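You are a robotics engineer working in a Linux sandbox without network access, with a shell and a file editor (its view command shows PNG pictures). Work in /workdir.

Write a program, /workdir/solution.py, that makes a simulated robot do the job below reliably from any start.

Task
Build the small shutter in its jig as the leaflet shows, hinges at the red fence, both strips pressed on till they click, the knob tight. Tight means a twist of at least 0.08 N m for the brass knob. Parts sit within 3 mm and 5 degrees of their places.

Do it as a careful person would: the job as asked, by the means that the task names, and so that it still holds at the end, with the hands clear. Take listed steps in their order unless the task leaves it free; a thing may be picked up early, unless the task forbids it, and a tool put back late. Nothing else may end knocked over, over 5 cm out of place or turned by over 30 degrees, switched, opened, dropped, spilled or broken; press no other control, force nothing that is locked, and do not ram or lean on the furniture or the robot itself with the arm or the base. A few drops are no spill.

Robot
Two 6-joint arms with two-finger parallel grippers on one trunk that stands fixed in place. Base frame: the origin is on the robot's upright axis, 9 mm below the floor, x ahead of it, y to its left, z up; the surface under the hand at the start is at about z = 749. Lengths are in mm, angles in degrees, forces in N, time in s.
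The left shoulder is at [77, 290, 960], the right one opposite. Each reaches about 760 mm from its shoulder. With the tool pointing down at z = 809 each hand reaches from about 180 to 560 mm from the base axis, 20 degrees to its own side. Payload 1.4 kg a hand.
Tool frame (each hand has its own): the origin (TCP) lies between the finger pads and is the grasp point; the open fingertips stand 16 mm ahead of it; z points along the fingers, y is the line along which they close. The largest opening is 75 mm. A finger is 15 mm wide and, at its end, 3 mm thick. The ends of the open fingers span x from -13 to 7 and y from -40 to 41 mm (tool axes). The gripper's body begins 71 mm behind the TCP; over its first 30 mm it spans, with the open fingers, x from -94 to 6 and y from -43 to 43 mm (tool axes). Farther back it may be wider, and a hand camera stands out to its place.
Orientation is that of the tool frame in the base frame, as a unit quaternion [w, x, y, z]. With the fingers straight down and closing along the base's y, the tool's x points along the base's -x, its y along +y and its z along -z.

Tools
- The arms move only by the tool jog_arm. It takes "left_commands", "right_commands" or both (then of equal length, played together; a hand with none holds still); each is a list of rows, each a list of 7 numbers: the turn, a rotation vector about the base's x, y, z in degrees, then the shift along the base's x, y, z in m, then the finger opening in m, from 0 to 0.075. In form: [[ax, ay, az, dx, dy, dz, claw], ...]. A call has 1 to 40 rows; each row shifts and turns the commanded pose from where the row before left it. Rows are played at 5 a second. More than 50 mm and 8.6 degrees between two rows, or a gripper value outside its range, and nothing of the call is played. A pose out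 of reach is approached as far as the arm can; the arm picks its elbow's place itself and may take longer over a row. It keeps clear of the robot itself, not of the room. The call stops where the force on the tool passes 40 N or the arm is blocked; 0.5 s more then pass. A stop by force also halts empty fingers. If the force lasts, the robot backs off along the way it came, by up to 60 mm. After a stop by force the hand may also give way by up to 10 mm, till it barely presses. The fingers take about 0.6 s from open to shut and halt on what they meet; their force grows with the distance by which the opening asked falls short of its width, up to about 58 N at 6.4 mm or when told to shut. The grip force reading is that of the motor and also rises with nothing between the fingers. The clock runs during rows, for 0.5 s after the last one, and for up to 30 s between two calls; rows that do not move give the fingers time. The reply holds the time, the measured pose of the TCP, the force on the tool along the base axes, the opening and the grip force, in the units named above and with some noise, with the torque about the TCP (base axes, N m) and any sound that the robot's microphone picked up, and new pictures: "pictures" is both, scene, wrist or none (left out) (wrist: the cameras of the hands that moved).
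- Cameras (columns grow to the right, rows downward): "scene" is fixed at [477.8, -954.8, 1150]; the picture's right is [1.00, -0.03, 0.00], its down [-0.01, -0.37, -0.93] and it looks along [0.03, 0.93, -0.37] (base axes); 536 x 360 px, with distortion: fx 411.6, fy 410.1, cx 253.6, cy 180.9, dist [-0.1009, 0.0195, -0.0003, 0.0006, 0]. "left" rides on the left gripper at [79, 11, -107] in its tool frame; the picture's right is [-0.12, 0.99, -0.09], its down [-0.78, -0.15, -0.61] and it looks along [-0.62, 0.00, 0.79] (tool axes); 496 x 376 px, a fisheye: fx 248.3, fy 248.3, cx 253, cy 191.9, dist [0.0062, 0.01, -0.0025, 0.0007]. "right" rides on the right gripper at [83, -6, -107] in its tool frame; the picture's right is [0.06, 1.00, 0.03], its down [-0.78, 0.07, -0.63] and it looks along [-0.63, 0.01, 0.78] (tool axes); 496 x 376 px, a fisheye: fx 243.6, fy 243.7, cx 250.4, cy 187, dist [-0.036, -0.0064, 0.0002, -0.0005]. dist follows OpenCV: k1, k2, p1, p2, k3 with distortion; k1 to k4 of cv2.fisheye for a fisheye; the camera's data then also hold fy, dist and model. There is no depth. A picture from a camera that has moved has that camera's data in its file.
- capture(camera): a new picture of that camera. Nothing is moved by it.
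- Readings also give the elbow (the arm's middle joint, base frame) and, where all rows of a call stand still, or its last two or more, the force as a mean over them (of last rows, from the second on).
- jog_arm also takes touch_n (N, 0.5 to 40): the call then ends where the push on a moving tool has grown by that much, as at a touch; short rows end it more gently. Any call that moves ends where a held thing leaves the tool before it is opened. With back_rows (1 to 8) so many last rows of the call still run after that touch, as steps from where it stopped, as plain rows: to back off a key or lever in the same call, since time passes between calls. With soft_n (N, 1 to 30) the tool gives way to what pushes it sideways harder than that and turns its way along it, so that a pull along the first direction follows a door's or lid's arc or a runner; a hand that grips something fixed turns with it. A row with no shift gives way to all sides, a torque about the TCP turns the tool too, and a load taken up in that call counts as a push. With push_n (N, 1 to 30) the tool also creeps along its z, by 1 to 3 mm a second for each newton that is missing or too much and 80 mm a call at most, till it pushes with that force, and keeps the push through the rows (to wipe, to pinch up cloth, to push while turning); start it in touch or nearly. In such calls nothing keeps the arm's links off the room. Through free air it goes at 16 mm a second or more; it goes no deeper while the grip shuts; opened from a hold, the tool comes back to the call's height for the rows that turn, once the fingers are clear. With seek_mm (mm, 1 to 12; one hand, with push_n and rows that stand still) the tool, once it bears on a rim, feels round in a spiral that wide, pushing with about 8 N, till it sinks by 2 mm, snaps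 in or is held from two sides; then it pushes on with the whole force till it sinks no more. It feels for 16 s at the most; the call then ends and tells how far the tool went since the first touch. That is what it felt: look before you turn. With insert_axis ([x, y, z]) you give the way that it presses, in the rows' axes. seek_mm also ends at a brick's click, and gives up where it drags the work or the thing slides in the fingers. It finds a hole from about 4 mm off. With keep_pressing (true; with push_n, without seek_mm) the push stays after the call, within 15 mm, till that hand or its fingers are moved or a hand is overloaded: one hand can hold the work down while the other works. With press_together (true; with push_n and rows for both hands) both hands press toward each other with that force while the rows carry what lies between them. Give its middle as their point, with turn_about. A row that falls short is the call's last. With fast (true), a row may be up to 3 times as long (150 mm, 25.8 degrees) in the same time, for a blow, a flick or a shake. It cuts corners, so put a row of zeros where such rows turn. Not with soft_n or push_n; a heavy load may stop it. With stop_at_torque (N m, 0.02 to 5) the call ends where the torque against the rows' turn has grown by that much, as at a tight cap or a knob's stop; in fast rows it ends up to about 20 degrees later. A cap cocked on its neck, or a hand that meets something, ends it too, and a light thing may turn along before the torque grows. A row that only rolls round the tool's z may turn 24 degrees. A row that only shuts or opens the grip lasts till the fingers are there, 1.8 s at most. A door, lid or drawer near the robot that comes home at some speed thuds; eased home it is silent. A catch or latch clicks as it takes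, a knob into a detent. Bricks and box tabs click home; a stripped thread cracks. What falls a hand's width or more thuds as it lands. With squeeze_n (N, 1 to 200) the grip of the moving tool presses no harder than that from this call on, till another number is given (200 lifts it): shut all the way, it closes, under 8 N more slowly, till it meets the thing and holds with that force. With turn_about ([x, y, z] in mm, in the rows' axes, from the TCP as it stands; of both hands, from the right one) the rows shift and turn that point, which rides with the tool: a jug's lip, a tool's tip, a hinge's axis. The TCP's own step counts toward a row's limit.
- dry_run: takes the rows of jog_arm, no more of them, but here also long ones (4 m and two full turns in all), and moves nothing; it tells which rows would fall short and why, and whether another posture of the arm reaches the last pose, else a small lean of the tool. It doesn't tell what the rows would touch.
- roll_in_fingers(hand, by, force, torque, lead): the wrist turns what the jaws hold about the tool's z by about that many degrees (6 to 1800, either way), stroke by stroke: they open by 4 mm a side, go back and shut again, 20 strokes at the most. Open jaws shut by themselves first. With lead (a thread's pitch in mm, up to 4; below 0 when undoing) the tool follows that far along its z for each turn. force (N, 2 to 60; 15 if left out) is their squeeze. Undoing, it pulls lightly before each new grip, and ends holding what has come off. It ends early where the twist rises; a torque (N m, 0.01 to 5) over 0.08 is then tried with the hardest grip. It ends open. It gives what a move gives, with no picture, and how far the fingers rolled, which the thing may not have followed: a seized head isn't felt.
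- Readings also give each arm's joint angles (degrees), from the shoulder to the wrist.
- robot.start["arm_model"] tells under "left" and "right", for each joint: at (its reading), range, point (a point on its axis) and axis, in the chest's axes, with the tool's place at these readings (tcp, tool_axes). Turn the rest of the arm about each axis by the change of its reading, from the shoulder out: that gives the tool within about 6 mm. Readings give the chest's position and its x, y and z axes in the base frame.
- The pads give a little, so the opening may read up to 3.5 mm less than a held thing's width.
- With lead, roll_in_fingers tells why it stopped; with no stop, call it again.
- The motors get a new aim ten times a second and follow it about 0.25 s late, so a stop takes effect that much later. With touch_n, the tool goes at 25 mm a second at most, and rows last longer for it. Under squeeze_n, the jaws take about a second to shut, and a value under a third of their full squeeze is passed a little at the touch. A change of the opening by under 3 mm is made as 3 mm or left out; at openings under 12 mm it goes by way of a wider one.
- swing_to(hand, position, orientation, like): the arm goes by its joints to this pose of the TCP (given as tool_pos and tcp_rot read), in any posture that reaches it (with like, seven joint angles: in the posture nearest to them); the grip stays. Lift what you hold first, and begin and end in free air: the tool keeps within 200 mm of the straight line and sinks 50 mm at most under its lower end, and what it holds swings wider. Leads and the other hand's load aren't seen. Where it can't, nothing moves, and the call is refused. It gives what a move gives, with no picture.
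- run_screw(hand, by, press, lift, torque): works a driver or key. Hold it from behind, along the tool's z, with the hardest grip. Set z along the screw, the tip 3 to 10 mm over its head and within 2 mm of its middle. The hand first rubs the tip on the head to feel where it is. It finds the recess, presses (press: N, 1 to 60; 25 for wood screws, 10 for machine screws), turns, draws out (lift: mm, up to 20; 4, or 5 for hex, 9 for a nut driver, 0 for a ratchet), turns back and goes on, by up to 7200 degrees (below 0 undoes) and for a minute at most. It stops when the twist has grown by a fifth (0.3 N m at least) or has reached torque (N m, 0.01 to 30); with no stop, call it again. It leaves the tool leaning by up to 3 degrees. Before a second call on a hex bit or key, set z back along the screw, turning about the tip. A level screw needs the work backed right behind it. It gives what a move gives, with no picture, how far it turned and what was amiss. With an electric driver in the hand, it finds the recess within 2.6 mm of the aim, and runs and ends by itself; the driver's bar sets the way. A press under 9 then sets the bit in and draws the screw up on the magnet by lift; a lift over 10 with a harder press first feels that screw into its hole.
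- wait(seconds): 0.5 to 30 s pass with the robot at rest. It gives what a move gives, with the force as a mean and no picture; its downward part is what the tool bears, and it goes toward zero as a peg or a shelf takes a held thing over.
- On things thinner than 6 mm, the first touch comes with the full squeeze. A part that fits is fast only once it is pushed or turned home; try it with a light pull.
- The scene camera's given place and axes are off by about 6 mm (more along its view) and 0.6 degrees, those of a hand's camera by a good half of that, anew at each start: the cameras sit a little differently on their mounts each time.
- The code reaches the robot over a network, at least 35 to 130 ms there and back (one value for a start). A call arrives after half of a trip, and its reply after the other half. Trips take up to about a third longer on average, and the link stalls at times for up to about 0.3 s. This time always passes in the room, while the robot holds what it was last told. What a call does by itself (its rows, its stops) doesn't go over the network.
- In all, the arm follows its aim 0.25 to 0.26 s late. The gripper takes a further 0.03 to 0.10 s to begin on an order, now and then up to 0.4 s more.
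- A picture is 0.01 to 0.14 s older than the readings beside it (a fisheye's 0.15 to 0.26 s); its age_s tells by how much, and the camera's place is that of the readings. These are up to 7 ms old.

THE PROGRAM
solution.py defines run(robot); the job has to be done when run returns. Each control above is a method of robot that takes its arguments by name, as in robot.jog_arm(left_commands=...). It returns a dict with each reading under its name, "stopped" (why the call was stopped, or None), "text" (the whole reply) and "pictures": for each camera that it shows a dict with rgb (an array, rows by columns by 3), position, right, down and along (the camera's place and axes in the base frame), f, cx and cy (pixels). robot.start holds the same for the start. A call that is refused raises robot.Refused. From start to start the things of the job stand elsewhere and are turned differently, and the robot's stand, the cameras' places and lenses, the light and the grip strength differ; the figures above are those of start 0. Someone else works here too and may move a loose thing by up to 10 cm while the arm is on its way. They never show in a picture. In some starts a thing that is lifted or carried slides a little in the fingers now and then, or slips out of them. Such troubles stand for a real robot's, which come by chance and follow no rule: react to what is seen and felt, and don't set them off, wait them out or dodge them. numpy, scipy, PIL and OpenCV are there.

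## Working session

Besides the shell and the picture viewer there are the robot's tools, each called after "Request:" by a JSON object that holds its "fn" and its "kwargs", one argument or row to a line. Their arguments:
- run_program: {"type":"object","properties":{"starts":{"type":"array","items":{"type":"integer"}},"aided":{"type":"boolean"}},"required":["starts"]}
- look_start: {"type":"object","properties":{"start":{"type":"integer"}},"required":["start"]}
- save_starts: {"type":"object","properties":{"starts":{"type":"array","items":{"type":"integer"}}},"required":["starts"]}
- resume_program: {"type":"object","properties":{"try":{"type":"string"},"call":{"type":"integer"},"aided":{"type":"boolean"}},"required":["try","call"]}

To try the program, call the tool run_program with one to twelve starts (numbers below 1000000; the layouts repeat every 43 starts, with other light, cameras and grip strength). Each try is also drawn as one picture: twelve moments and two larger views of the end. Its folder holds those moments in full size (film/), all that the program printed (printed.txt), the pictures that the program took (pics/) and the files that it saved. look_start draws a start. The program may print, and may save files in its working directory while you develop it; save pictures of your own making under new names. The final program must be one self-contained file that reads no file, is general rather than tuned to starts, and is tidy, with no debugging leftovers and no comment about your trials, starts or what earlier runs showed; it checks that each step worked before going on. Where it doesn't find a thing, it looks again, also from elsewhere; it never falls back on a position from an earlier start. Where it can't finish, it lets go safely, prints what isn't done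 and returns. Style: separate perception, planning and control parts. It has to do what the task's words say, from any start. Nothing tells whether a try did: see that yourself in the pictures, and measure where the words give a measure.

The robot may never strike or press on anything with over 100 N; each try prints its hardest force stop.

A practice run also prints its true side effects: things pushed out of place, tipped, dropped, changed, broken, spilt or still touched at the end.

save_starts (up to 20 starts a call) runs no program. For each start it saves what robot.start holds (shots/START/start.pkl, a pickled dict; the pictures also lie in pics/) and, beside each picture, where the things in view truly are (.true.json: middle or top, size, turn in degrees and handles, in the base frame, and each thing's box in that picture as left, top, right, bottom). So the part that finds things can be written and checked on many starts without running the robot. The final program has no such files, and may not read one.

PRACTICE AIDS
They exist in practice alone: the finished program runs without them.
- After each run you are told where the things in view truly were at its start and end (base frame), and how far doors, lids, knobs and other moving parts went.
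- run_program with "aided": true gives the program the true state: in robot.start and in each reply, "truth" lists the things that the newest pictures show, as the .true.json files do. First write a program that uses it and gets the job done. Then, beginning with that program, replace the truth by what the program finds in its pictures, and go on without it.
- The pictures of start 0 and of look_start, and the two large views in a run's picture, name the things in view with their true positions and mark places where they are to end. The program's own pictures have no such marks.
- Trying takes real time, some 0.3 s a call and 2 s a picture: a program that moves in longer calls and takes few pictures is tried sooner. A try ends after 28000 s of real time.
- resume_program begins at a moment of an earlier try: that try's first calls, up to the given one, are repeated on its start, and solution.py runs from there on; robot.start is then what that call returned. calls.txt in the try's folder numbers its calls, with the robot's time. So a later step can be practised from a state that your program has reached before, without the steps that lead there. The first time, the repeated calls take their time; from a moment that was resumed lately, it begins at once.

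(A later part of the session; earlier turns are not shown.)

```bash
cd /workdir && cat src/c_finder.py
```

```text
class Plan:
    """The coolness of a level square around a point, merged from several views, as seen from above."""
    CELL = 2.5

    def __init__(self, scene, views, middle, reach, height, tone=lambda view: view.tones[..., 1]):
        self.middle, self.reach = np.array(middle[:2]), reach
        x, y = np.meshgrid(*[np.arange(-reach, reach + 1, self.CELL) + m for m in self.middle])
        self.points = np.dstack([x, y, np.full_like(x, scene.table.pose[2, 3] + height)]).astype(np.float32)
        total, weights = np.zeros(x.shape), np.full(x.shape, 1e-9)
        for view in views:
            camera = scene.enter(view)
            local = apply(inv(camera).astype(np.float32), self.points)
            pixels = scene.lenses[view.hand].project(local)
            steep = (camera[2, 3] - self.points[..., 2]) / norm(local)
            weight = resample(view.clear, pixels, cv2.INTER_NEAREST) * (steep > 0.3) * steep ** 8
            total += weight * (resample(tone(view), pixels) - np.median(resample(tone(view), scene.grey[view.hand][None])))
            weights += weight
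        self.seen = weights > 1e-6
        self.coolness = (total / weights).astype(np.float32)

    def along(self, pose, xs, y):
        cells = (apply(pose, np.c_[xs, 0 * xs + y, 0 * xs])[:, :2] - self.middle + self.reach) / self.CELL
        return resample(self.coolness, cells[None])[0]

    def spots(self, boxes, count, apart, sense=1, where=True):
        """Level poses at which a pattern of boxes (x, y, length, width, weight) fits best, with their scores."""
        size = len(self.coolness)
        values = np.where(self.seen, self.coolness, np.median(self.coolness[self.seen]) if self.seen.any() else 0)
        values = np.float32(sense * values)
        best, heading = np.full((size, size), -np.inf, np.float32), np.zeros((size, size))
        for angle in np.arange(0, 180, 2.5):
            matrix = cv2.getRotationMatrix2D([self.reach / self.CELL] * 2, angle, 1)
            turned = cv2.warpAffine(values, matrix, (size, size), borderMode=cv2.BORDER_REPLICATE)

            def mean(x, y, length, width):
                box = cv2.blur(turned, [2 * int(side / self.CELL / 2) + 1 for side in (length, width)])
                return np.roll(box, (-round(y / self.CELL), -round(x / self.CELL)), (0, 1))

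            score = cv2.warpAffine(boxes(mean), matrix, (size, size), flags=cv2.WARP_INVERSE_MAP | cv2.INTER_LINEAR)
            heading[score > best] = angle
            best = np.maximum(best, score)
        best[~(self.seen & where)] = -np.inf
        found = []
        while len(found) < count and best.max() > 0.04:
            cell = np.unravel_index(best.argmax(), best.shape)
            pose = shift(*self.points[cell][:2]) @ turn('z', heading[cell])
            found.append((best[cell], pose))
            best[(np.abs(apply(inv(pose), self.points)[..., :2]) < apart).all(-1)] = -np.inf
        return found


def bar_pattern(length, width):
    """A bar that is cooler than both its sides in each of its thirds, and cooler than what lies beyond its ends."""
    def score(mean):
        thirds = [mean(x, 0, length / 3, width - 4) for x in (-length / 3, 0, length / 3)]
        sides = [mean(0, y * (width / 2 + 9), length, 10) for y in (-1, 1)]
        ends = sum(mean(x * (length / 2 - 12), 0, 20, width - 4) - mean(x * (length / 2 + 12), 0, 20, width - 4)
                   for x in (-1, 1))
        return 0.7 * (np.minimum.reduce(thirds) - 0.7 * np.maximum(*sides) - 0.3 * np.minimum(*sides)) + 0.15 * ends
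    return score


def comb_pattern(scale):
    """Eight slats side by side in their rack."""
    def score(mean):
        pitch, length = RACK_PITCH * scale, 140 * scale
        return (sum(mean(0, (k - 3.5) * pitch, length, 7) for k in range(8)) / 8
                - sum(mean(0, (k - 4) * pitch, length, 7) for k in range(9)) / 9)
    return score


PLAIN, MARKED = ('hinged stile', 'two-hole strip'), ('studded stile', 'three-hole strip')
ROUGHLY_LEVEL = np.array([6, 4, 0.1, 0.1, 0.05, 1.5])
FIRST_SPREAD = {'jig': [8, 4, 0, 0.02, 0.02, 1.5], 'rack': [6, 5, 0, 0.02, 0.02, 1.5], 'slat': [3, 0.5, 0.3, 3, 0.1, 0.5],
                'knob': [2, 2, 0.1, 0.1, 0.1, 0], 'rest': np.zeros(6), 'leaflet': np.zeros(6)}


class Finder:
    """Finds things whose place isn't known: guesses from plans of the bench, each tested on the pictures."""

    def __init__(self, scene):
        self.scene = scene

    def best_views(self, views, thing, count):
        """The views that together show most of a thing."""
        points, worth = apply(thing.body()[1], thing.shape.samples[::4, :3]), []
        for view in views:
            camera = self.scene.enter(view)
            local = apply(inv(camera), points)
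            clear = resample(view.clear, self.scene.lenses[view.hand].project(local[:, None]), cv2.INTER_NEAREST)[:, 0]
            worth.append(clear * (camera[2, 3] - points[:, 2]) ** 2 / norm(local) ** 3)
        worth, chosen = np.array(worth), []
        for _ in range(min(count, len(views))):
            chosen.append(worth.sum(1).argmax())
            worth *= np.where(worth[chosen[-1]] > 0, 0.5, 1)
            worth[chosen] = -1
        return [views[k] for k in chosen]

    def settle_on(self, views, guesses, least=0.6, count=3):
        """Tries guesses (thing, parent, local pose, spread) on the views and keeps the best if it is good enough."""
        scene, before, results = self.scene, self.scene.save(), []
        for thing, parent, local, spread in guesses:
            scene.put(thing, parent, local, spread)
            if not results:
                views = self.best_views(views, thing, count)
            match = sum((scene.track(view, [thing])[thing] for view in views), Match())
            trace('guess', thing.kind, thing.pose[:3, 3], match.counts, match.share, match.score)
            results.append((match, thing, scene.save()))
            scene.restore(before)
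        match, thing, after = max(results, key=lambda result: result[0].score)
        if match.share < least or match.seen < 12:
            return None
        scene.restore(after)
        return thing

    def lying(self, thing, spot, height=0.0):
        return spot @ shift(z=thing.half[2] + height * self.scene.scale)

    def jig(self, views):
        """The jig is found by its red fence."""
        scene, fences = self.scene, []
        for view in views:
            plan = Plan(scene, [view], (500, 0), 450, JIG_RIM)
            fences += [(score, spot, view) for score, spot in plan.spots(bar_pattern(334, 12), 1, 0, sense=-1)]
        for _, spot, view in sorted(fences, key=lambda fence: -fence[0])[:3]:
            guesses = [(scene.jig, scene.table, spot @ turn('z', angle) @ shift(y=-104), FIRST_SPREAD['jig'])
                       for angle in (0, 180)]
            if self.settle_on([view], guesses, least=0.55):
                return

    def refit(self, views, first_doubt, orders):
        """Fits the arms' errors and all known things anew. A false match misleads later ones, so orders are compared."""
        scene, results = self.scene, []
        scene.doubt = first_doubt.copy()
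        for thing in scene.known():
            scene.put(thing, thing.parent, thing.local, FIRST_SPREAD.get(thing.kind, ROUGHLY_LEVEL))
        things, start = [thing for thing in scene.known() if thing.kind not in FITTINGS[1:]], scene.save()
        for _ in range(orders):
            scene.restore(start)
            score = 0
            for view in scene.random.permutation(views):
                before, match = scene.save(), sum(scene.track(view, things).values(), Match())
                score += match.score
                if match.share < 0.6:
                    scene.restore(before)
            results.append((score, scene.save()))
        trace('refit', [round(result[0]) for result in results])
        scene.restore(max(results, key=lambda result: result[0])[1])

    def unexplained(self, points):
        """Which points are on the bench, in front of the leaflet and not on a loose thing that is known."""
        on_jig = apply(inv(self.scene.jig.pose), points)
        free = (np.abs(on_jig[..., 0]) < 680) & (on_jig[..., 1] > -260) & (on_jig[..., 1] < 560)
        for thing in self.scene.known():
            local = apply(inv(thing.pose), points)
            if thing.kind == 'leaflet':
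                free &= (local[..., 1] < 0) | (np.abs(local[..., 0]) > thing.half[0] + 0.1 * local[..., 1])
            elif thing.kind not in FITTINGS:
                local = apply(inv(thing.pose), points * [1, 1, 0] + [0, 0, thing.pose[2, 3]])
                free &= (np.abs(local) > thing.half + 5).any(-1)
        return free

    def leaflet(self, views):
        """The leaflet's foot is a long step from wood to paper behind the red fence."""
        scene, leaflet = self.scene, self.scene.all('leaflet')[0]
        plan = Plan(scene, views, apply(scene.jig.pose, [0, 280, 0]), 550, 0)
        on_jig = apply(inv(scene.jig.pose), plan.points)
        behind = (np.abs(on_jig[..., 0]) < 220) & (on_jig[..., 1] > 125) & (on_jig[..., 1] < 420)

        plan.coolness = plan.coolness.clip(np.percentile(plan.coolness[behind], 15), None)

        def foot(mean):
            steps = np.sort([mean(x, 6, 90, 8) - mean(x, -8, 90, 10) for x in (-135, -45, 45, 135)], 0)
            return np.maximum(steps[:3].mean(0), -steps[1:].mean(0))

        for score, spot in plan.spots(foot, 4, (100, 15), where=behind):
            facing = spot[:3, 1] @ scene.jig.pose[:3, 1]
            spot = spot @ turn('z', 180 * (facing < 0))
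            xs = np.arange(-350, 351, 5.0)
            step = plan.along(spot, xs, 6) - plan.along(spot, xs, -7)
            usual = np.median(step[40:100])
            if abs(facing) > 0.8 and usual > 0.05:
                gain = np.cumsum(step.clip(0, 0.7 * usual) - 0.3 * usual)
                width = xs - xs[:, None]
                merit = np.where((width > 370) & (width < 500), gain - gain[:, None], -np.inf)
                ends = xs[list(np.unravel_index(merit.argmax(), merit.shape))]
                leaflet.shape = leaflet_shape((np.ptp(ends) / 2 + 5) / scene.scale)
                scene.put(leaflet, scene.jig, inv(scene.jig.local) @ spot @ shift(ends.mean(), -2), np.zeros(6))
                return

    def knob(self, views):
        """The knob is a small spot that is yellower than the wood around it."""
        scene, knob = self.scene, self.scene.all('knob')[0]
        plan = Plan(scene, views, apply(scene.jig.pose, [0, 100, 0]), 450, 10, lambda view: view.blueness)
        free = self.unexplained(plan.points) & plan.seen
        blue = np.where(plan.seen, plan.coolness, 9).clip(None, np.percentile(plan.coolness[free], 50))
        disc = cv2.getStructuringElement(cv2.MORPH_ELLIPSE, (17, 17))
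        yellow = free * cv2.GaussianBlur(cv2.morphologyEx(blue, cv2.MORPH_BLACKHAT, disc), (0, 0), 2.5)
        for _ in range(3):
            spot = plan.points[np.unravel_index(yellow.argmax(), yellow.shape)]
            trace('round', spot, yellow.max())
            around = spot + np.vstack([np.zeros(3), *[reach * turn('z', np.arange(0, 360, 40))[:, :3, 0] for reach in (7, 14)]])
            guesses = [(knob, scene.table, self.lying(knob, shift(*at[:2])), FIRST_SPREAD['knob']) for at in around]
            if yellow.max() < 0.13 or self.settle_on(views, guesses, count=5):
                return
            yellow[norm(plan.points - spot) < 25] = 0

    def recognise(self, views, thing):
        """Tells a long part's kind and heading by its top: a stud or hole in the middle, and slots along one side."""
        x, y = np.meshgrid(np.arange(-56, 57), [-11, 11, -3, -1.5, 0, 1.5, 3])
        points, marks = apply(thing.pose, np.dstack([x, y, 0 * y + thing.half[2]])), []
        slots = np.hanning(x.shape[1]) * np.exp(2j * np.pi * x[0] / np.diff(SLOT_MOUTHS)[0]) / 28
        for view in self.best_views(views, thing, 8):
            pixels = self.scene.lenses[view.hand].project(apply(inv(self.scene.enter(view)), points))
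            if resample(view.clear, pixels, cv2.INTER_NEAREST).all():
                tones = resample(view.tones, pixels)[..., :2]
                odd = norm((tones[2:] - np.median(tones[2:, np.abs(x[0]) < 25], (0, 1))) * [1, 2])
                marks.append([np.mean(odd[:, np.abs(x[0]) <= 5] ** 2) ** 0.5, *np.abs(tones[:2, :, 0] @ slots)])
        if not marks:
            return thing.kind, 0
        middle, *sides = np.median(marks[:4], 0)
        trace('marks', thing.kind, middle, *sides)
        if max(sides) < 0.08:
            return 'three-hole strip' if middle > 0.045 else 'two-hole strip', 0
        return 'studded stile' if middle > 0.045 else 'hinged stile', 180 * ((middle > 0.045) != (sides[1] > sides[0]))

    def parts(self, views, things):
        """Finds stiles, strips and rails that lie as they were laid out."""
        scene = self.scene
        plan = Plan(scene, views, apply(scene.jig.pose, [0, 80, 0]), 750, 20)

        def settle(spot, kinds, angles=(0, 180)):
            missing = {thing.kind: thing for thing in things if thing.kind.endswith(kinds) and not thing.found}
            guesses = [(thing, scene.table, self.lying(thing, spot @ turn('z', angle), REST_TOP * ('strip' in kind)),
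                        ROUGHLY_LEVEL) for kind, thing in missing.items() for angle in angles[:1 + ('stile' in kind)]]
            return guesses and self.settle_on(views, guesses)

        for kinds, length in ((('stile', 'strip'), 310), (('rail',), 194)):
            free = self.unexplained(plan.points)
            for _, spot in plan.spots(bar_pattern(length * scene.scale, 33), 7, (length / 2, 24), where=free):
                before, thing = scene.save(), settle(spot, kinds)
                if thing and 'rail' not in kinds:
                    (kind, angle), spot = self.recognise(views, thing), shift(z=-thing.local[2, 3]) @ thing.local
                    if angle or kind != thing.kind:
                        scene.restore(before)
                        settle(spot, kind, [angle])

    def rack(self, views):
        scene, rack = self.scene, self.scene.all('rack')[0]
        plan = Plan(scene, views, apply(scene.jig.pose, [0, 80, 0]), 750, 22)
        for _, spot in plan.spots(comb_pattern(scene.scale), 3, (60, 15), where=self.unexplained(plan.points)):
            before = scene.save()
            scene.put(rack, scene.table, spot, FIRST_SPREAD['rack'])
            for k, slat in enumerate(scene.all('slat')):
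                local = self.lying(slat, shift(y=(k - 3.5) * RACK_PITCH * scene.scale), RACK_FLOOR)
                scene.put(slat, rack, local, [0, 0.5, 0.3, 3, 0.1, 0.5])
            chosen = self.best_views(views, rack, 3)
            for view in chosen:
                scene.track(view, scene.all('slat'), short=False)
            good = [self.settle_on(chosen, [(slat, rack, slat.local, [10, 0.5, 0.3, 3, 0.1, 0.3])], least=0.4)
                    for slat in scene.all('slat')]
            if sum(map(bool, good)) >= 6:
                return
            scene.restore(before)

    def rest(self):
        """The rest lies under the two strips."""
        scene, strips = self.scene, self.scene.all('strip')
        if all(strip.found for strip in strips):
            local = strips[0].local.copy()
            local[:3, 3] = (strips[0].local[:3, 3] + strips[1].local[:3, 3]) * [0.5, 0.5, 0]
            scene.put(scene.all('rest')[0], scene.table, local, np.zeros(6))
```

```bash
cd /workdir && cat src/d_planning.py; cat src/f_control.py
```

```text
# ======================================================================================================================
# Planning: free ways, places to look from, grasps, and how a part gets to its seat
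# ======================================================================================================================

TRUNK = link_shape((-150, 135), (-410, 410), (300, 1040))
WALL = [link_shape((-1100, -655), (-600, 900), (0, 135)), link_shape((-1100, -740), (-600, 900), (0, 900))]
FINGERS_DOWN = turn('y', 180)


def posture(hand, inward, reach, height, tilt=0.0, lean=0.0, roll=0.0):
    """Joint angles that put the fingers, pointing about down, at polar coordinates around the arm's first axis."""
    swing = inward * (-1 if hand == 'left' else 1)
    return backward(hand, shift(*SHOULDER[hand][:2]) @ turn('z', swing) @ shift(reach, 0, height)
                    @ turn('y', 180 - tilt) @ turn('x', lean) @ turn('z', roll))


def between(hand, start, goal, stride, angle):
    """Postures on the straight way in joint space, without the start, at most this far apart."""
    places = forward(hand, np.linspace(start, goal, 9))[:, :3, 3]
    count = max(8 * norm(np.diff(places, axis=0)).max() / stride, np.abs(goal - start).sum() / angle / 1.6, 1)
    return list(np.linspace(start, goal, int(np.ceil(count)) + 1)[1:])


class Body:
    """A shape at a pose, ready for distance tests."""

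    def __init__(self, shape, pose, padding=0.0):
        self.shape, self.back, self.padding = shape, inv(pose), padding
        self.points = apply(pose, shape.points)
        self.low, self.high = self.points.min(0) - padding, self.points.max(0) + padding

    def room(self, other, enough):
        """The distance to another body, if that is less than enough."""
        if max((self.low - other.high).max(), (other.low - self.high).max()) > enough:
            return enough
        padding = self.padding + other.padding
        for one, two in ((self, other), (other, self)):
            points, reach = apply(two.back, one.points), max(enough + padding, 0)
            points = points[((points > two.shape.low - reach) & (points < two.shape.high + reach)).all(1)]
            if len(points):
                enough = min(enough, two.shape.distance(points).min() - padding)
        return enough


def padded_arm(frames, gap, extra=0.0):
    return [Body(*body, padding + extra) for body, padding in zip(arm_bodies(frames, gap), (0, 0, 4, 10, 10))]


class Space:
    """What one arm, with the thing that it holds, has to keep clear of."""
    MARGIN = 16.0

    def __init__(self, scene, hand, without=(), alone=False):
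        self.hand, self.tool, self.floor = hand, scene.tools[hand], scene.table.pose[2, 3]
        other = scene.tools[OTHER[hand]]
        things = [thing for thing in scene.known() if thing not in without]
        self.held = [thing for thing in things if thing.parent is self.tool]
        self.bodies = [Body(*thing.body(), 14 * (thing.kind == 'leaflet')) for thing in things if thing not in self.held]
        self.bodies.append(Body(TRUNK, shift(), -self.MARGIN))
        if scene.jig.found:
            self.bodies += [Body(shape, scene.jig.pose, -self.MARGIN) for shape in WALL]
        if not alone:
            self.bodies += padded_arm(other.frames, other.gap, 20)

    def room_for(self, bodies, enough, floor=True):
        if floor:
            enough = min(enough, *[body.low[2] - self.floor for body in bodies])
        for body, obstacle in itertools.product(bodies, self.bodies):
            enough = body.room(obstacle, enough)
        return enough

    def room(self, joints, gap=None, enough=MARGIN, floor=True):
        frames = self.tool.frames_at(joints)
        held = [Body(*thing.body(frames[6] @ thing.local)) for thing in self.held]
        enough = min(enough, body_room(frames[6]) + self.MARGIN)
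        return self.room_for(padded_arm(frames, self.tool.gap if gap is None else gap) + held, enough, floor)

    def route(self, goal, gap=None):
        """Postures that lead freely from where the arm is to the goal, or None."""
        start = self.tool.joints
        ends = [(forward(self.hand, end)[:3, 3], self.room(end, gap) - 3) for end in (start, goal)]

        def free(one, two):
            for joints in between(self.hand, one, two, 22, 7):
                place = forward(self.hand, joints)[:3, 3]
                needed = min(self.MARGIN, *[room + 0.2 * norm(place - end) for end, room in ends])
                if self.room(joints, gap, needed) < needed:
                    return False
            return True

        def withdrawn(joints, up, out=0):
            change = [out if self.hand == 'left' else -out, -up, 0, up, 0, 0]
            return np.clip(joints + change, JOINT_LOW + 3, JOINT_HIGH - 3)

        def tucked(joints):
            return np.r_[joints[0], 15, 82, 72, 0, joints[5]]

        middle = (start + goal) / 2
        for detour in ([], [withdrawn(middle, 6)], [withdrawn(middle, 14)], [withdrawn(start, 7), withdrawn(goal, 7)],
                       [withdrawn(start, 3, 15), withdrawn(goal, 3, 15)], [tucked(middle)], [tucked(start), tucked(goal)]):
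            stops = [start, *detour, goal]
            if all(map(free, stops, stops[1:])):
                return stops[1:]
        random, trees = np.random.default_rng(0), ([[start]], [[goal]])
        for k in range(300):
            tree, other = trees[k % 2], trees[1 - k % 2]
            branch = tree[random.integers(len(tree))]
            stop = withdrawn(random.normal(0.8 * branch[-1] + 0.2 * tucked(branch[-1]), [14, 8, 8, 12, 12, 20]), 0)
            if free(branch[-1], stop):
                tree.append(branch + [stop])
                nearest = min(other, key=lambda twig: norm(twig[-1] - stop))
                if free(stop, nearest[-1]):
                    return (tree[-1] + nearest[::-1])[::-1 if k % 2 else 1][1:]
        return None


class Lookout:
    """Chooses postures from which a hand's camera sees given points well."""

    def __init__(self, scene, hand):
        self.scene, self.hand = scene, hand
        drawn = np.random.default_rng(0).uniform([-60, 200, 800, -25, -25, -105], [85, 560, 1040, 35, 25, 105], (9000, 6))
        postures = posture(hand, *drawn.T)
        self.postures = postures[joint_room(postures) > 5]
        mount = scene.cameras[hand].local
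        self.cameras = forward(hand, self.postures) @ mount
        field = scene.lenses[hand].clear_field(hand_bodies(inv(mount), OPEN))
        self.field = ((cv2.distanceTransform(field, cv2.DIST_L2, 3) - 6) / 30).clip(0, 1)

    def worth(self, cameras, points):
        """How well each of the cameras sees each of the points: about 1 from 300 mm straight above."""
        rays = points - cameras[:, None, :3, 3]
        clear = resample(self.field, self.scene.lenses[self.hand].project(rays @ cameras[:, :3, :3]), cv2.INTER_NEAREST)
        return clear * unit(rays)[..., 2] ** 2 * 300 / norm(rays).clip(170)

    def route(self, points, weights=1.0, unlike=(), others=()):
        """The way to the best free posture, or None.

        Its camera is away from the places in unlike, and it leaves room for the other arm's postures in others.
        """
        worth = self.worth(self.cameras, points) ** 0.5 * weights
        worth *= 1 - np.abs(self.postures - self.scene.tools[self.hand].joints).sum(1, keepdims=True) / 2000
        for place in unlike:
            worth *= (norm(self.cameras[:, None, :3, 3] - place) / 90).clip(0.5, 1)
        space, other = Space(self.scene, self.hand), self.scene.tools[OTHER[self.hand]]
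        for joints in others:
            space.bodies += padded_arm(other.frames_at(joints), other.gap, 20)
        free = []
        for k in np.argsort(-worth.sum(1))[:min(1500, np.count_nonzero(worth.sum(1)))]:
            if len(free) < 25 and space.room(self.postures[k], OPEN, 35) >= 35:
                eye = self.cameras[k, :3, 3]
                for shape, pose in other.bodies():
                    hidden, along = shape.cast(apply(inv(pose), eye), (points - eye) @ pose[:3, :3])[:2]
                    worth[k, hidden[along < 1]] = 0
                free.append(k)
        routes = (space.route(self.postures[k], OPEN) for k in sorted(free, key=lambda k: -worth[k].sum())[:4])
        return next(filter(None, routes), None)


# ======================================================================================================================
# Control: moving soft arms with sticky joints
# ======================================================================================================================

LAG = np.array([0.3, 0.85, 0.5, 0.25, 0.38, 0.36])
SHAKE = LAG * [1, 1, -1, 1, 1, 1]
STIFFNESS = np.radians([80, 80, 80, 11, 11, 11])
FULL_SQUEEZE = 200
FADING = np.linspace(1.8, 0.6, 8) * (-1) ** np.arange(8)


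class Trouble(Exception):
    """A step didn't work out; the job looks again and tries anew."""


class Lost(Trouble):
    """A thing isn't where it was believed to be."""

    def __init__(self, thing):
        super().__init__("the %s isn't where it should be" % thing.kind)
        self.thing = thing


class Arm:
    """Moves one arm. Its aim is the posture that it would come to rest in if its joints had no friction."""

    def __init__(self, robot, scene, hand):
        self.robot, self.scene, self.hand, self.tool = robot, scene, hand, scene.tools[hand]
        self.aim, self.opening, self.reply, self.heard = self.tool.joints, OPEN, robot.start, ''

    def take(self, reply):
        self.reply = reply
        self.heard += str(reply.get('heard', ''))
        for hand, tool in self.scene.tools.items():
            tool.follow(read_joints(hand, reply), reply[hand + '_finger_gap'])

    def rows(self, postures):
        """Rows for jog_arm that lead through the postures, each with the posture that it ends in."""
        rows, last = [], self.aim
        for joints in postures:
            before, after = forward(self.hand, last), forward(self.hand, joints)
            step = np.r_[to_twist(after @ inv(before))[3:], (after - before)[:3, 3] / 1000]
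            parts = int(max(norm(step[:3]) / 8.3, norm(step[3:]) / 0.048)) + 1
            row = [*map(float, step / parts), float(self.opening / 1000)]
            rows += [(row, reached) for reached in np.linspace(last, joints, parts + 1)[1:]]
            last = joints
        return rows

    def play(self, postures, opening=None, **options):
        """Commands the postures one after the other. Tells whether the arm went through them all."""
        self.opening = self.opening if opening is None else min(opening, OPEN)
        rows = self.rows(postures)
        for first in range(0, len(rows), 40):
            commands, reached = zip(*rows[first:first + 40])
            self.take(self.robot.jog_arm(**{self.hand + '_commands': list(commands)}, **options))
            self.aim = reached[-1]
            if self.reply['stopped'] or any('out of reach' in key for key in self.reply):
                trace('stopped', self.hand, self.reply['stopped'], {k: v for k, v in self.reply.items() if 'reach' in k})
                self.aim = self.tool.joints
                return False
        return True

    def travel(self, route, opening=None):
        """Follows a route through free air and waits till the arm is at rest."""
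        if route is None:
            raise Trouble('no free way for the %s arm' % self.hand)
        stops = [self.aim, *route]
        postures = [joints for pair in zip(stops, stops[1:]) for joints in between(self.hand, *pair, 32, 7)]
        if not self.play(postures + postures[-1:] * 2, opening):
            raise Trouble('the %s arm was stopped on its way' % self.hand)
        self.aim = np.clip(self.aim, self.tool.joints - LAG - 1.2, self.tool.joints + LAG + 1.2)

    def shake(self, goal, opening=None):
        """Moves to a posture and shakes the joints loose there with a fading to and fro."""
        shaken = [goal + SHAKE * share for share in FADING]
        if not self.play(between(self.hand, self.aim, goal, 12, 5) + shaken + [goal], opening):
            raise Trouble('the %s arm met something' % self.hand)

    def settle(self, pose, sideways=1.0, upward=3.0, opening=None):
        """Brings the tool to a pose in free air, within the tolerances if it can, and learns from what it misses by."""
        goal = self.reaching(pose)
        wanted = forward(self.hand, goal)
        for gain in (0.45, 0.35, 0.3, 0.3):
            self.shake(goal, opening)
            self.aim = goal + gain * (self.tool.joints - goal)
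            reached = forward(self.hand, self.tool.joints)
            off, turned = (reached - wanted)[:3, 3], to_twist(reached @ inv(wanted))[5]
            trace('settle', self.hand, goal[2].round(), off, turned)
            if norm([*off[:2], 2 * turned]) < sideways and abs(off[2]) < upward:
                return

    def reaching(self, pose, slack=2.5):
        joints = self.tool.joints_for(pose)
        if joint_room(joints) < -slack:
            raise Trouble('out of reach of the %s arm' % self.hand)
        return joints

    def strain(self, joints, force):
        """How far past a posture the joints have to be told to go for the fingertips to press with a force in N."""
        frames = joint_frames(self.hand, joints)
        rates = (adjoint(shift(*-apply(frames[6], [0, 0, FINGERTIP]))) @ joint_twists(frames))[:3]
        return np.degrees(rates.T @ force) / 1000 / STIFFNESS

    def glide(self, *poses, stride=3.0, force=(0, 0, 0)):
        """Moves the tool straight through the poses, its joints kept loose and commanded ahead of their lag."""
        postures, last = [], self.tool.joints
        for start, pose in zip((self.tool.pose, *poses), poses):
            way, goal = to_twist(inv(start) @ pose), self.reaching(pose)
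            count = int(max(norm(way[:3]), 2 * norm(way[3:])) / stride) + 2
            ahead, last = LAG * np.clip((goal - last) / 0.25, -1, 1), goal
            postures += [self.reaching(start @ from_twist(way * share), 6) + 0.5 * ahead
                         for share in np.sin(np.linspace(0, np.pi / 2, count + 1)[1:]) ** 2]
        postures = [joints + 0.7 * SHAKE * (-1) ** k for k, joints in enumerate(postures + [last + 0.3 * ahead] * 2)]
        return self.play([joints + self.strain(joints, force) for joints in postures + [last]])

    def bear(self, joints, forces):
        """Presses at a posture with one force after the other, the joints kept loose. Gives the tool's place."""
        ahead = LAG * np.clip(self.strain(joints, [0, 0, -10]), -1, 1) * [0, 1, 1, 0, 0, 0]
        shakes = np.outer([*(-1) ** np.arange(len(forces) - 1), 0], SHAKE)
        self.play([joints + (ahead + shake) / 2 + self.strain(joints, force) for shake, force in zip(shakes, forces)])
        return self.tool.pose[:3, 3]

    def feel_in(self, pose, rows=74):
        """Bears down lightly at a pose while a growing sideways force goes round, so that a peg finds its hole.

        Tells whether the tool is then held from both sides.
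        """
        joints, down = self.reaching(pose), np.array([0, 0, -3.0])
        across = 2.4 * turn('z', joints[0])[:3, 1]
        around = turn('z', 57 * np.arange(-rows, 0))[:, :3, :3] @ np.linspace(across / 8 + 0.4 * down, across + down, rows)[..., None]
        ends = self.bear(joints, [*around[..., 0], *[down + across] * 6]), self.bear(joints, [down, *[down - across] * 6])
        middle = self.bear(joints, [down] * 5)
        trace('felt', joints[2].round(), norm(np.subtract(*ends)[:2]), *[end - pose[:3, 3] for end in (*ends, middle)])
        return norm(np.subtract(*ends)[:2]) < 10 and norm((middle - pose[:3, 3])[:2]) < 7

    def rise(self, height):
        """Lifts the tool straight up, and also inward where the arm is too short for that."""
        inward = unit((SHOULDER[self.hand] - self.tool.pose[:3, 3]) * [1, 1, 0])
        for pose in shift(*np.outer(inward, [0, 10, 25, 50, -15])) @ shift(z=height) @ self.tool.pose:
            if joint_room(self.tool.joints_for(pose)) > min(joint_room(self.tool.joints) - 1, 0):
                return self.glide(pose, stride=8)

    def push(self, force, rows=4):
        """Leans on what the hand or its load touches with a force in N, and lets up again. Gives the force read."""
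        rest = self.tool.joints
        strain, rising = self.strain(rest, force), np.linspace(0, 1, int(norm(force) / 3) + 2)[1:]
        self.play([rest + strain * share for share in rising] + [rest + strain + SHAKE * (-1) ** k for k in range(rows)]
                  + [rest + strain])
        felt = np.array(self.reply[self.hand + '_contact_force'])
        trace('pushed', force, felt, self.tool.joints - rest)
        self.play(list(np.linspace(self.aim, self.tool.joints, len(rising) // 2 + 2)[1:]))
        return felt

    def twist(self, poses):
        """Turns what the hand holds through the poses, bearing down lightly. Gives the torque read against the turn."""
        if not self.play([joints + self.strain(joints, [0, 0, -2]) for joints in map(self.reaching, poses)]):
            raise Trouble('the %s arm met something' % self.hand)
        return self.reply[self.hand + '_wrist_torque'][2]

    def grip(self, opening, squeeze=FULL_SQUEEZE):
        self.play([self.aim] * (2 if squeeze == FULL_SQUEEZE else 5), opening, squeeze_n=squeeze)
        return self.tool.gap

    def look(self):
        tools = self.scene.tools.items()
        return View(self.hand, self.robot.capture(camera=self.hand)['pictures'][self.hand],
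                    {hand: tool.joints for hand, tool in tools}, {hand: tool.gap for hand, tool in tools})
```

```bash
cd /workdir && cat src/e_transfer.py
```

```text
def symmetries(kind):
    """The turns in its own frame after which a part looks the same."""
    if kind == 'knob':
        return turn('z', np.arange(0, 360, 15))
    return np.array([np.eye(4), turn('z', 180), turn('x', 180), turn('y', 180)])[:1 if 'stile' in kind else 4]


def rolled(half, lean):
    """How a bar of this half size moves in its own frame as it is rolled over a lower edge."""
    y, z = np.sign(lean) * (2.5 - half[1]), 2.5 - half[2]
    return shift(0, y, z) @ turn('x', lean) @ shift(0, -y, -z)


def upper_face(pose):
    """The quarter turns about its length that bring a part's z nearest to straight up."""
    return turn('x', -90 * round(np.degrees(np.arctan2(pose[2, 1], pose[2, 2])) / 90))


class Seat:
    """A part's place in the jig. The part goes in against its own z and is guided over the given depth.

    It may come in rolled about its length by one of the leans, and then falls level when it is let go.
    """
    HOVER = 7.0

    def __init__(self, scene, name, kind, pose, depth, leans=(0,)):
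        self.scene, self.name, self.kind, self.depth, self.leans = scene, name, kind, depth, np.array(leans)
        self.nominal, self.thing, self.fast = shift(z=JIG_FLOOR) @ pose, None, False

    @property
    def local(self):
        return shift(*self.nominal[:3, 3] * (self.scene.scale - 1)) @ self.nominal

    @property
    def pose(self):
        return self.scene.jig.pose @ self.local

    @property
    def resting(self):
        """The part's pose in the jig; the knob stands higher till it is screwed down."""
        return self.local @ shift(z=KNOB_THREAD * (self.kind == 'knob' and not self.fast))

    @property
    def pegged(self):
        return self.kind.endswith(('rail', 'strip', 'knob'))

    @property
    def done(self):
        return bool(self.thing) and (self.fast or not self.kind.endswith(('strip', 'knob')))

    def way_in(self, lean):
        """The part's poses against the seat, from where it is lined up to where it is let go."""
        leaning = rolled(SHAPES[self.kind].half, lean)
        if self.kind != 'slat':
            return [shift(z=self.depth + self.HOVER) @ leaning, inv(self.local) @ self.resting @ leaning]
        last = 13 + abs(lean) / 4
        one_end_first = (3.5, 42, -5), (3.5, 29, -5), (-4.5, 28, -5), (-4.5, last + 1, -2), (0, last, 0)
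        return [turn('x', SLOT_LEAN - SLAT_LEAN) @ shift(x, 0, z) @ leaning @ turn('y', pitch)
                for x, z, pitch in one_end_first]


def leaflet_steps(scene):
    """The seats of each step of the leaflet: stiles, rails, right-hand slats, left-hand slats, strips, knob."""
    across, slat_height, sides = turn('z', 90), 16.1, np.linspace(-1, 1, 7)
    slat_xs = SLOT_MOUTHS[::-1] - (STILE_TOP - slat_height) * np.tan(np.radians(SLOT_LEAN))
    return [
        [Seat(scene, kind, kind, shift(0, y, STILE_TOP / 2), JIG_RIM - JIG_FLOOR, 9 * sides)
         for kind, y in (('hinged stile', STILE_Y), ('studded stile', -STILE_Y))],
        [Seat(scene, side + ' cross rail', 'cross rail', shift(x, 0, LAP_TOP + 7.55) @ across, DOWEL_TOP - LAP_TOP)
         for side, x in (('right', DOWEL_X), ('left', -DOWEL_X))],
        *[[Seat(scene, 'slat %d from the right' % (k + 1), 'slat', shift(x, 0, slat_height) @ turn('y', SLAT_LEAN) @ across,
                28, range(-28, 5, 4))] for k, x in enumerate(slat_xs)],
        [Seat(scene, kind, kind, shift(0, y, STILE_TOP + 3.5), top - STILE_TOP, 7.5 * sides)
         for kind, y, top in (('two-hole strip', STILE_Y, DOWEL_TOP), ('three-hole strip', -STILE_Y, STUD_TOP))],
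        [Seat(scene, 'knob', 'knob', shift(0, -STILE_Y, STILE_TOP + 20), STUD_TOP - STILE_TOP - 7)],
    ]


class Grasps:
    """The ways to hold a thing: tool poses in its frame, the direction of each back from the thing, and their cost."""
    TILTS = (-30, -20, -10, 0, 10, 20, 30, 38, 44)

    def __init__(self, thing):
        half = thing.half
        if thing.kind == 'knob':
            grid = [0], np.arange(0, 360, 15), self.TILTS + (47, 50), [0]
        else:
            grid = (0, 90, 180, 270), (0, 180), self.TILTS, np.array([0, .15, -.15, .3, -.3, .5, -.5, .74, -.74, .85, -.85])
        face, heading, self.tilt, self.along = (values.ravel() for values in np.meshgrid(*grid))
        on_side = face % 180 > 0
        self.width, height = 2 * np.where(on_side, half[2], half[1]), 2 * np.where(on_side, half[1], half[2])
        self.depth = np.interp(height, (5, 7, 15, 28, 30), (4.3, 6.5, 11.5, 15, 16.5))
        tip = height / 2 - self.depth + 5.7 * np.abs(np.sin(np.radians(self.tilt)))
        self.pose = (turn('x', face) @ shift(self.along * half[0], 0, tip) @ turn('z', heading)
                     @ turn('y', 180 - self.tilt) @ shift(z=-FINGERTIP))
        if thing.kind == 'knob':
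            self.pose = shift(z=half[2] - 5) @ turn('z', heading) @ turn('y', 180 - self.tilt) @ shift(z=7 - FINGERTIP)
        self.way = turn('x', face)[:, :3, 2]
        self.cost = (self.tilt / 25) ** 2 + (self.along / (0.25 if 'stile' in thing.kind else 0.6)) ** 2
        self.cost[np.abs(self.along) * half[0] > 120] = np.inf

    def adopt(self, grasp):
        """Replaces the grasp that is most like the given one by it, and tells its number."""
        number = (norm((self.pose - grasp).swapaxes(1, 2)) @ [30, 90, 30, 1]).argmin()
        self.pose[number], self.cost[number] = grasp, 0
        return number


class Hold:
    """One hand's grasp of a thing at one pose, with the opening at which the fingers come and go."""

    def __init__(self, hand, pose, grasps, number, rise, which=0):
        self.hand, self.pose, self.rise, self.which = hand, pose, rise, which
        self.grasp, self.way = grasps.pose[number], grasps.way[number]
        self.width, self.depth, self.opening = grasps.width[number], grasps.depth[number], grasps.width[number] + 22

    def tool(self, pose, back=0.0):
        """The tool's pose, this far back from the grasp, if the thing has the given pose."""
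        return pose @ shift(*self.way * back) @ self.grasp


def posture_cost(tool, poses):
    """Grows as the joints near their limits and the elbow comes straight."""
    joints = tool.roughly_for(poses)
    room = np.fmin(np.fmin(joint_room(joints), (joints[..., 2] - 27) / 2), body_room(poses) / 3)
    return np.where(room > 3.5, 7 / room.clip(3.5, 25) + ((58 - joints[..., 2]).clip(0) / 16) ** 2, np.inf)


def cheapest(costs):
    """The index of the least of the costs, or None if all are endless."""
    index = np.unravel_index(np.argmin(costs), np.shape(costs))
    return index if np.isfinite(np.asarray(costs)[index]) else None


class Station:
    """What it costs one hand to hold a thing at some poses by each grasp. Room is tested only when asked for."""

    def __init__(self, scene, hand, thing, grasps, poses, rise, costs, approaches=()):
        self.hand, self.thing, self.grasps, self.poses, self.rise, self.holds = hand, thing, grasps, poses, rise, {}
        self.space = Space(scene, hand, [thing], alone=True)
        ways = np.einsum('pij,nj->pni', poses[:, :3, :3], grasps.way)
        self.cost = np.where(ways[..., 2] > 0.65, costs, np.inf)
        which, number = np.nonzero(np.isfinite(self.cost))
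        low = poses[which] @ grasps.pose[number]
        passed = [low, shift(*ways[which, number].T * rise) @ low] + [on[which] @ grasps.pose[number] for on in approaches]
        self.cost[which, number] += np.max([posture_cost(self.space.tool, tools) for tools in passed], 0)

    def tested(self, number, which=None):
        """The hold if its room was tested before; else it is tested now, which may raise its cost."""
        which = self.cost[:, number].argmin() if which is None else which
        if (which, number) in self.holds:
            return self.holds[which, number]
        hold = self.holds[which, number] = Hold(self.hand, self.poses[which], self.grasps, number, self.rise, which)
        tool, costs = self.space.tool, {}
        joints = tool.joints_for(hold.tool(hold.pose))
        for play in (11, 7, 4):
            room = self.space.room(joints, hold.width + 2 * play, 5, floor=False)
            costs[play] = 2 / play + 2 / room if room > 1 else np.inf
            if room >= 5:
                break
        play = min(costs, key=costs.get)
        hold.opening = hold.width + 2 * play
        part, palm = Body(*self.thing.body(hold.pose)), Body(PALM, hold.tool(hold.pose))
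        fingers = [Body(*finger) for x in (-3, 3) for finger in hand_bodies(hold.tool(hold.pose @ shift(x)), hold.width + 4)[:2]]
        clear = (palm.room(part, 6) >= 6 and palm.low[2] > self.space.floor + 10
                 and all(finger.room(part, 1) > 0 for finger in fingers))
        self.cost[which, number] += costs[play] - 0.58 if clear else np.inf
        return None


class Transfer:
    """Plans the next move that takes a thing toward its seat.

    A move has a hold to take the thing with and one to put it with. If it doesn't end in the seat, it ends on a
    stopover, from where another grasp goes on. A move may pass the thing from hand to hand on its way.
    """
    RISE, DETOUR_COST, FAR_COST = 32.0, 4.0, 40.0
    TAKING_LEAN = {'stile': 15, 'rail': 12, 'strip': 5, 'slat': 0, 'knob': 0}

    def __init__(self, scene, thing, seat, misses=0):
        self.scene, self.thing, self.seat, self.grasps = scene, thing, seat, Grasps(thing)
        self.grasps.cost += scene.random.uniform(0, min(misses, 4) / 2, len(self.grasps.cost))
        self.takes = self.in_hand() if thing.held else self.at_rest()
        alike, grasps = symmetries(thing.kind), self.grasps
        ways = [seat.way_in(lean) for lean in seat.leans]
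        costs = 2 * (seat.leans / np.abs(seat.leans).max(initial=1)).repeat(len(alike))[:, None] ** 2
        costs = costs + grasps.cost + (grasps.along / (0.25 if thing.kind == 'three-hole strip' else 0.4)) ** 2
        costs[:, (grasps.tilt != 0) & (thing.kind == 'knob')] = np.inf
        *approaches, poses = [np.vstack([seat.pose @ step @ alike for step in steps]) for steps in zip(*ways)]
        self.puts = self.stations(poses, 22, [costs] * 2, approaches)

    def stations(self, poses, rise, costs, approaches=()):
        return [Station(self.scene, hand, self.thing, self.grasps, poses, rise, cost, approaches)
                for hand, cost in zip(HANDS, costs)]

    def at_rest(self):
        """A lying part can be taken by fingers that lean a little; it rolls up to them as they shut."""
        thing, face = self.thing, upper_face(self.thing.pose)
        most = self.TAKING_LEAN[thing.kind.split()[-1]]
        shares = np.linspace(-1, 1, 7) if most else np.zeros(1)
        poses = thing.pose @ face @ rolled(np.abs(thing.half @ face[:3, :3]), most * shares) @ inv(face)
        return self.stations(poses, self.RISE, [self.grasps.cost + 3 * shares[:, None] ** 2] * 2)

    def in_hand(self):
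        thing = self.thing
        number, stations = self.grasps.adopt(inv(thing.local)), self.stations(thing.pose[None], 0, [np.inf] * 2)
        station = stations[HANDS.index(thing.parent.hand)]
        station.cost[0, number], station.holds[0, number] = 0, Hold(station.hand, thing.pose, self.grasps, number, 0)
        return stations

    def best(self, regrasp=False):
        moves = [None if regrasp else self.direct()]
        detours = [self.hand_to_hand, self.by_stopover][::1 if self.thing.kind == 'slat' else -1]
        for detour, too_dear in zip(detours, (self.DETOUR_COST + 3, self.FAR_COST)):
            if all(move.cost > too_dear for move in filter(None, moves)):
                moves.append(detour())
        return min(filter(None, moves), key=lambda move: move.cost, default=None)

    def move(self, cost, take, put, passing=None, seated=True):
        return SimpleNamespace(thing=self.thing, seat=self.seat, cost=cost, take=take, put=put, passing=passing, seated=seated)

    def direct(self):
        while True:
            costs = np.array([take.cost.min(0) + put.cost.min(0) for take, put in zip(self.takes, self.puts)])
            if not cheapest(costs):
                return None
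            side, number = cheapest(costs)
            take, put = self.takes[side].tested(number), self.puts[side].tested(number)
            if take and put:
                return self.move(costs.min(), take, put)

    def stopovers(self):
        """Poses in which the thing would lie free on the bench among the kit, or across the empty jig."""
        scene, thing = self.scene, self.thing
        others = [other for other in scene.known() if other is not thing]
        back, cell = inv(scene.jig.pose), 4.0

        def cells(points):
            return np.int32(points[..., :2] / cell + 250).clip(0, 499)

        free = np.zeros((500, 500), np.uint8)
        cv2.fillConvexPoly(free, cv2.convexHull(cells(scene.bench)), 1)
        for other in others:
            cv2.fillConvexPoly(free, cv2.convexHull(cells(apply(back @ other.body()[1], other.shape.points))), 0)
        x, y, heading = (values.ravel() for values in np.meshgrid(
            np.arange(-500, 501, 20), np.arange(-160, 300, 20), np.arange(0, 360, 15)))
        flat = inv(upper_face(thing.pose))
        spots = shift(x, y, np.abs(flat[2, :3]) @ thing.half) @ turn('z', heading)
        spine = (spots @ shift(np.linspace(-1, 1, 13) * (thing.half[0] - 10))[:, None])[..., :3, 3]
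        room = cv2.distanceTransform(free, cv2.DIST_L2, 5).T[tuple(cells(spine).T)].min(1) * cell
        poses = spots[room > 30] @ flat
        if thing.half[0] > 130 and all(other.parent is not scene.jig or other.kind in FITTINGS for other in others):
            across = (np.abs(x) <= 80) & (y == 0) & (np.abs(heading % 180 - 90) <= 30)
            on_rim = shift(z=JIG_RIM * scene.scale) @ spots[across] @ flat
            space = Space(scene, HANDS[0], [thing, scene.jig], alone=True)
            clear = [space.room_for([Body(*thing.body(scene.jig.pose @ pose))], 12) >= 12 for pose in on_rim]
            poses = np.vstack([poses, on_rim[clear]])
        return scene.jig.pose @ poses[np.random.default_rng(0).permutation(len(poses))[:1500]]

    def by_stopover(self):
        poses = self.stopovers()
        if not len(poses):
            return None
        downs = self.stations(poses, self.RISE, [np.where(take.cost.min(0) < np.inf, 0, np.inf) for take in self.takes])
        ups = self.stations(poses, self.RISE + 12, [np.where(put.cost.min(0) < np.inf, 0, np.inf) for put in self.puts])
        unlike = (poses[:, None] - self.seat.pose @ symmetries(self.thing.kind)).swapaxes(2, 3)
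        far = self.FAR_COST + (norm(unlike) ** 2 @ [5, 0, 0, 1e-4]).min(1)
        while True:
            first = np.hstack([take.cost.min(0) + down.cost for take, down in zip(self.takes, downs)])
            second = np.hstack([2 * up.cost + put.cost.min(0) for up, put in zip(ups, self.puts)])
            costs = first.min(1) + np.minimum(second.min(1), far)
            if not cheapest(costs):
                return None
            which = costs.argmin()
            side, number = divmod(first[which].argmin(), len(self.grasps.cost))
            holds = [self.takes[side].tested(number), downs[side].tested(number, which)]
            if cheapest(second[which]):
                side, number = divmod(second[which].argmin(), len(self.grasps.cost))
                holds += [ups[side].tested(number, which), self.puts[side].tested(number)]
            if all(holds):
                return self.move(costs.min() + self.DETOUR_COST, *holds[:2], seated=False)

    def hand_to_hand(self):
        grasps, meeting = self.grasps, Meeting(self.scene, self.thing, self.grasps)
        apart = np.abs(grasps.along[:, None] - grasps.along) * self.thing.half[0]
        fitting = np.where((apart > 48) & (grasps.way @ grasps.way.T < 0.5), self.DETOUR_COST, np.inf)
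        pairs = np.array([fitting, fitting])
        for _ in range(600):
            costs = pairs + [take.cost.min(0)[:, None] + put.cost.min(0) for take, put in zip(self.takes, self.puts[::-1])]
            if not cheapest(costs):
                break
            side, first, second = cheapest(costs)
            take, put = self.takes[side].tested(first), self.puts[1 - side].tested(second)
            if take and put:
                passing = meeting.holds((take.hand, first), (put.hand, second))
                if passing:
                    return self.move(costs.min(), take, put, passing)
                pairs[side, first, second] = np.inf
        return None


class Meeting:
    """Finds poses in the air at which both hands can hold a thing."""
    APPROACH = 45.0

    def __init__(self, scene, thing, grasps):
        self.scene, self.grasps, self.costs, random = scene, grasps, {}, np.random.default_rng(0)
        self.poses = scene.table.pose @ shift(*random.uniform((260, -130, 110), (470, 130, 260), (20000, 3)).T)
        self.poses[:, :3, :3] = Rotation.from_quat(random.normal(size=(len(self.poses), 4))).as_matrix()
        self.spaces = {hand: Space(scene, hand, [thing], alone=True) for hand in HANDS}
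        self.thing = thing

    def cost(self, hand, number):
        if (hand, number) not in self.costs:
            grasps = [shift(*self.grasps.way[number] * back) @ self.grasps.pose[number] for back in (0, self.APPROACH)]
            self.costs[hand, number] = sum(posture_cost(self.scene.tools[hand], self.poses @ grasp) for grasp in grasps)
        return self.costs[hand, number]

    def holds(self, *sides):
        """Holds for two sides, each a hand and the number of its grasp, or None."""
        hands = [[Body(*body) for body in hand_bodies(self.grasps.pose[number], self.grasps.width[number] + 22)]
                 for _, number in sides]
        if any(one.room(two, 32) < 32 for one, two in itertools.product(*hands)):
            return None
        costs = sum(self.cost(*side) for side in sides) + self.poses[:, 2, 3] / 300
        for pose in self.poses[np.argsort(costs)[:min(20, np.isfinite(costs).sum())]]:
            holds = [Hold(hand, pose, self.grasps, number, self.APPROACH) for hand, number in sides]
            tools = [self.scene.tools[hold.hand] for hold in holds]
            arms = [padded_arm(tool.frames_at(tool.joints_for(hold.tool(pose))), hold.opening)
                    for tool, hold in zip(tools, holds)]
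            if (all(one.room(two, 32) >= 32 for one, two in itertools.product(*arms))
                    and all(self.spaces[hold.hand].room_for(arm + [Body(*self.thing.body(pose))], 30) >= 30
                            for hold, arm in zip(holds, arms))):
                return holds
        return None


def plan_drag(scene, thing):
    """For a part beyond grasping: a hand, its pose against the part with the fingertips on top, and a shift."""
    random, count = np.random.default_rng(0), 4000
    face = upper_face(thing.pose)
    top = thing.pose @ face @ shift(random.uniform(-0.5, 0.5, count) * thing.half[0], 0, np.abs(thing.half @ face[:3, 2]))
    hand = min(HANDS, key=lambda hand: norm(thing.pose[:3, 3] - SHOULDER[hand]))
    away = (thing.pose[:3, 3] - SHOULDER[hand]) * [1, 1, 0]
    outward = np.degrees(np.arctan2(away[1], away[0]))
    heading, tilt, roll, course, length = random.uniform((-25, 30, -100, -70, 30), (25, 64, 100, 70, 170), (count, 5)).T
    tools = (shift(*top[:, :3, 3].T) @ shift(z=3) @ turn('z', outward + heading) @ turn('y', 180 - tilt)
             @ turn('z', roll) @ shift(z=-FINGERTIP))
    pulls = -length[:, None] * turn('z', outward + course)[:, :3, 0]
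    space = Space(scene, hand, [thing], alone=True)
    costs = sum(posture_cost(space.tool, shift(*pulls.T * share) @ shift(z=rise) @ tools)
                for share in (0, 1) for rise in (-15, 30)) + norm(away + pulls).clip(450) / 15 + tilt / 40

    def free(tool, pull):
        palm = Body(PALM, tool)
        return (palm.low[2] > space.floor + 14 and palm.room(Body(*thing.body()), 8) >= 8
                and all(space.room_for([Body(*thing.body(moved @ thing.pose))], 8, floor=False) >= 8
                        and space.room(space.tool.joints_for(moved @ tool), 0, 8, floor=False) >= 8
                        for moved in shift(*np.outer(pull, np.linspace(1, 0.1, 7)))))

    for k in np.argsort(costs)[:np.isfinite(costs).sum()]:
        if free(tools[k], pulls[k]):
            return SimpleNamespace(thing=thing, hand=hand, touch=inv(thing.pose) @ tools[k], pull=pulls[k], cost=costs[k])
    return None


def plan_press(scene, seat, opening):
    """A hand and its pose against a strip's seat that puts the fingertips on the middle, astride the stud."""
    heading, tilt = (values.ravel() for values in np.meshgrid(np.arange(0, 360, 10), np.arange(-20, 45, 5)))
    touches = shift(z=seat.thing.half[2]) @ turn('z', heading) @ turn('y', 180 - tilt) @ shift(z=-FINGERTIP)
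    spaces = [Space(scene, hand, alone=True) for hand in HANDS]
    costs = np.array([sum(posture_cost(space.tool, seat.pose @ shift(z=rise) @ touches) for rise in (-20, 30))
                      + (tilt / 25) ** 2 for space in spaces])
    while cheapest(costs):
        side, number = cheapest(costs)
        space = spaces[side]
        if space.room(space.tool.joints_for(seat.pose @ shift(z=20) @ touches[number]), opening) > 8:
            return space.hand, touches[number]
        costs[side, number] = np.inf
    return None


def plan_stroke(scene, seat, opening):
    """The hand that can turn the knob farthest clockwise in one go, and its poses against the seat on the way."""
    grasps = Grasps(seat.thing)
    around = shift(z=KNOB_THREAD / 2) @ turn('z', np.arange(0, -720, -7.5)) @ grasps.pose[grasps.tilt == 0][0]
    strokes = []
    for hand in HANDS:
        space, stroke = Space(scene, hand, [seat.thing], alone=True), []
        for grasp, cost in zip(around, posture_cost(space.tool, seat.pose @ around)):
            free = cost < np.inf and space.room(space.tool.joints_for(seat.pose @ grasp), opening, 8) >= 8
            stroke = stroke + [grasp] if free else []
            strokes.append((hand, stroke))
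    return max(strokes, key=lambda option: len(option[1]))
```

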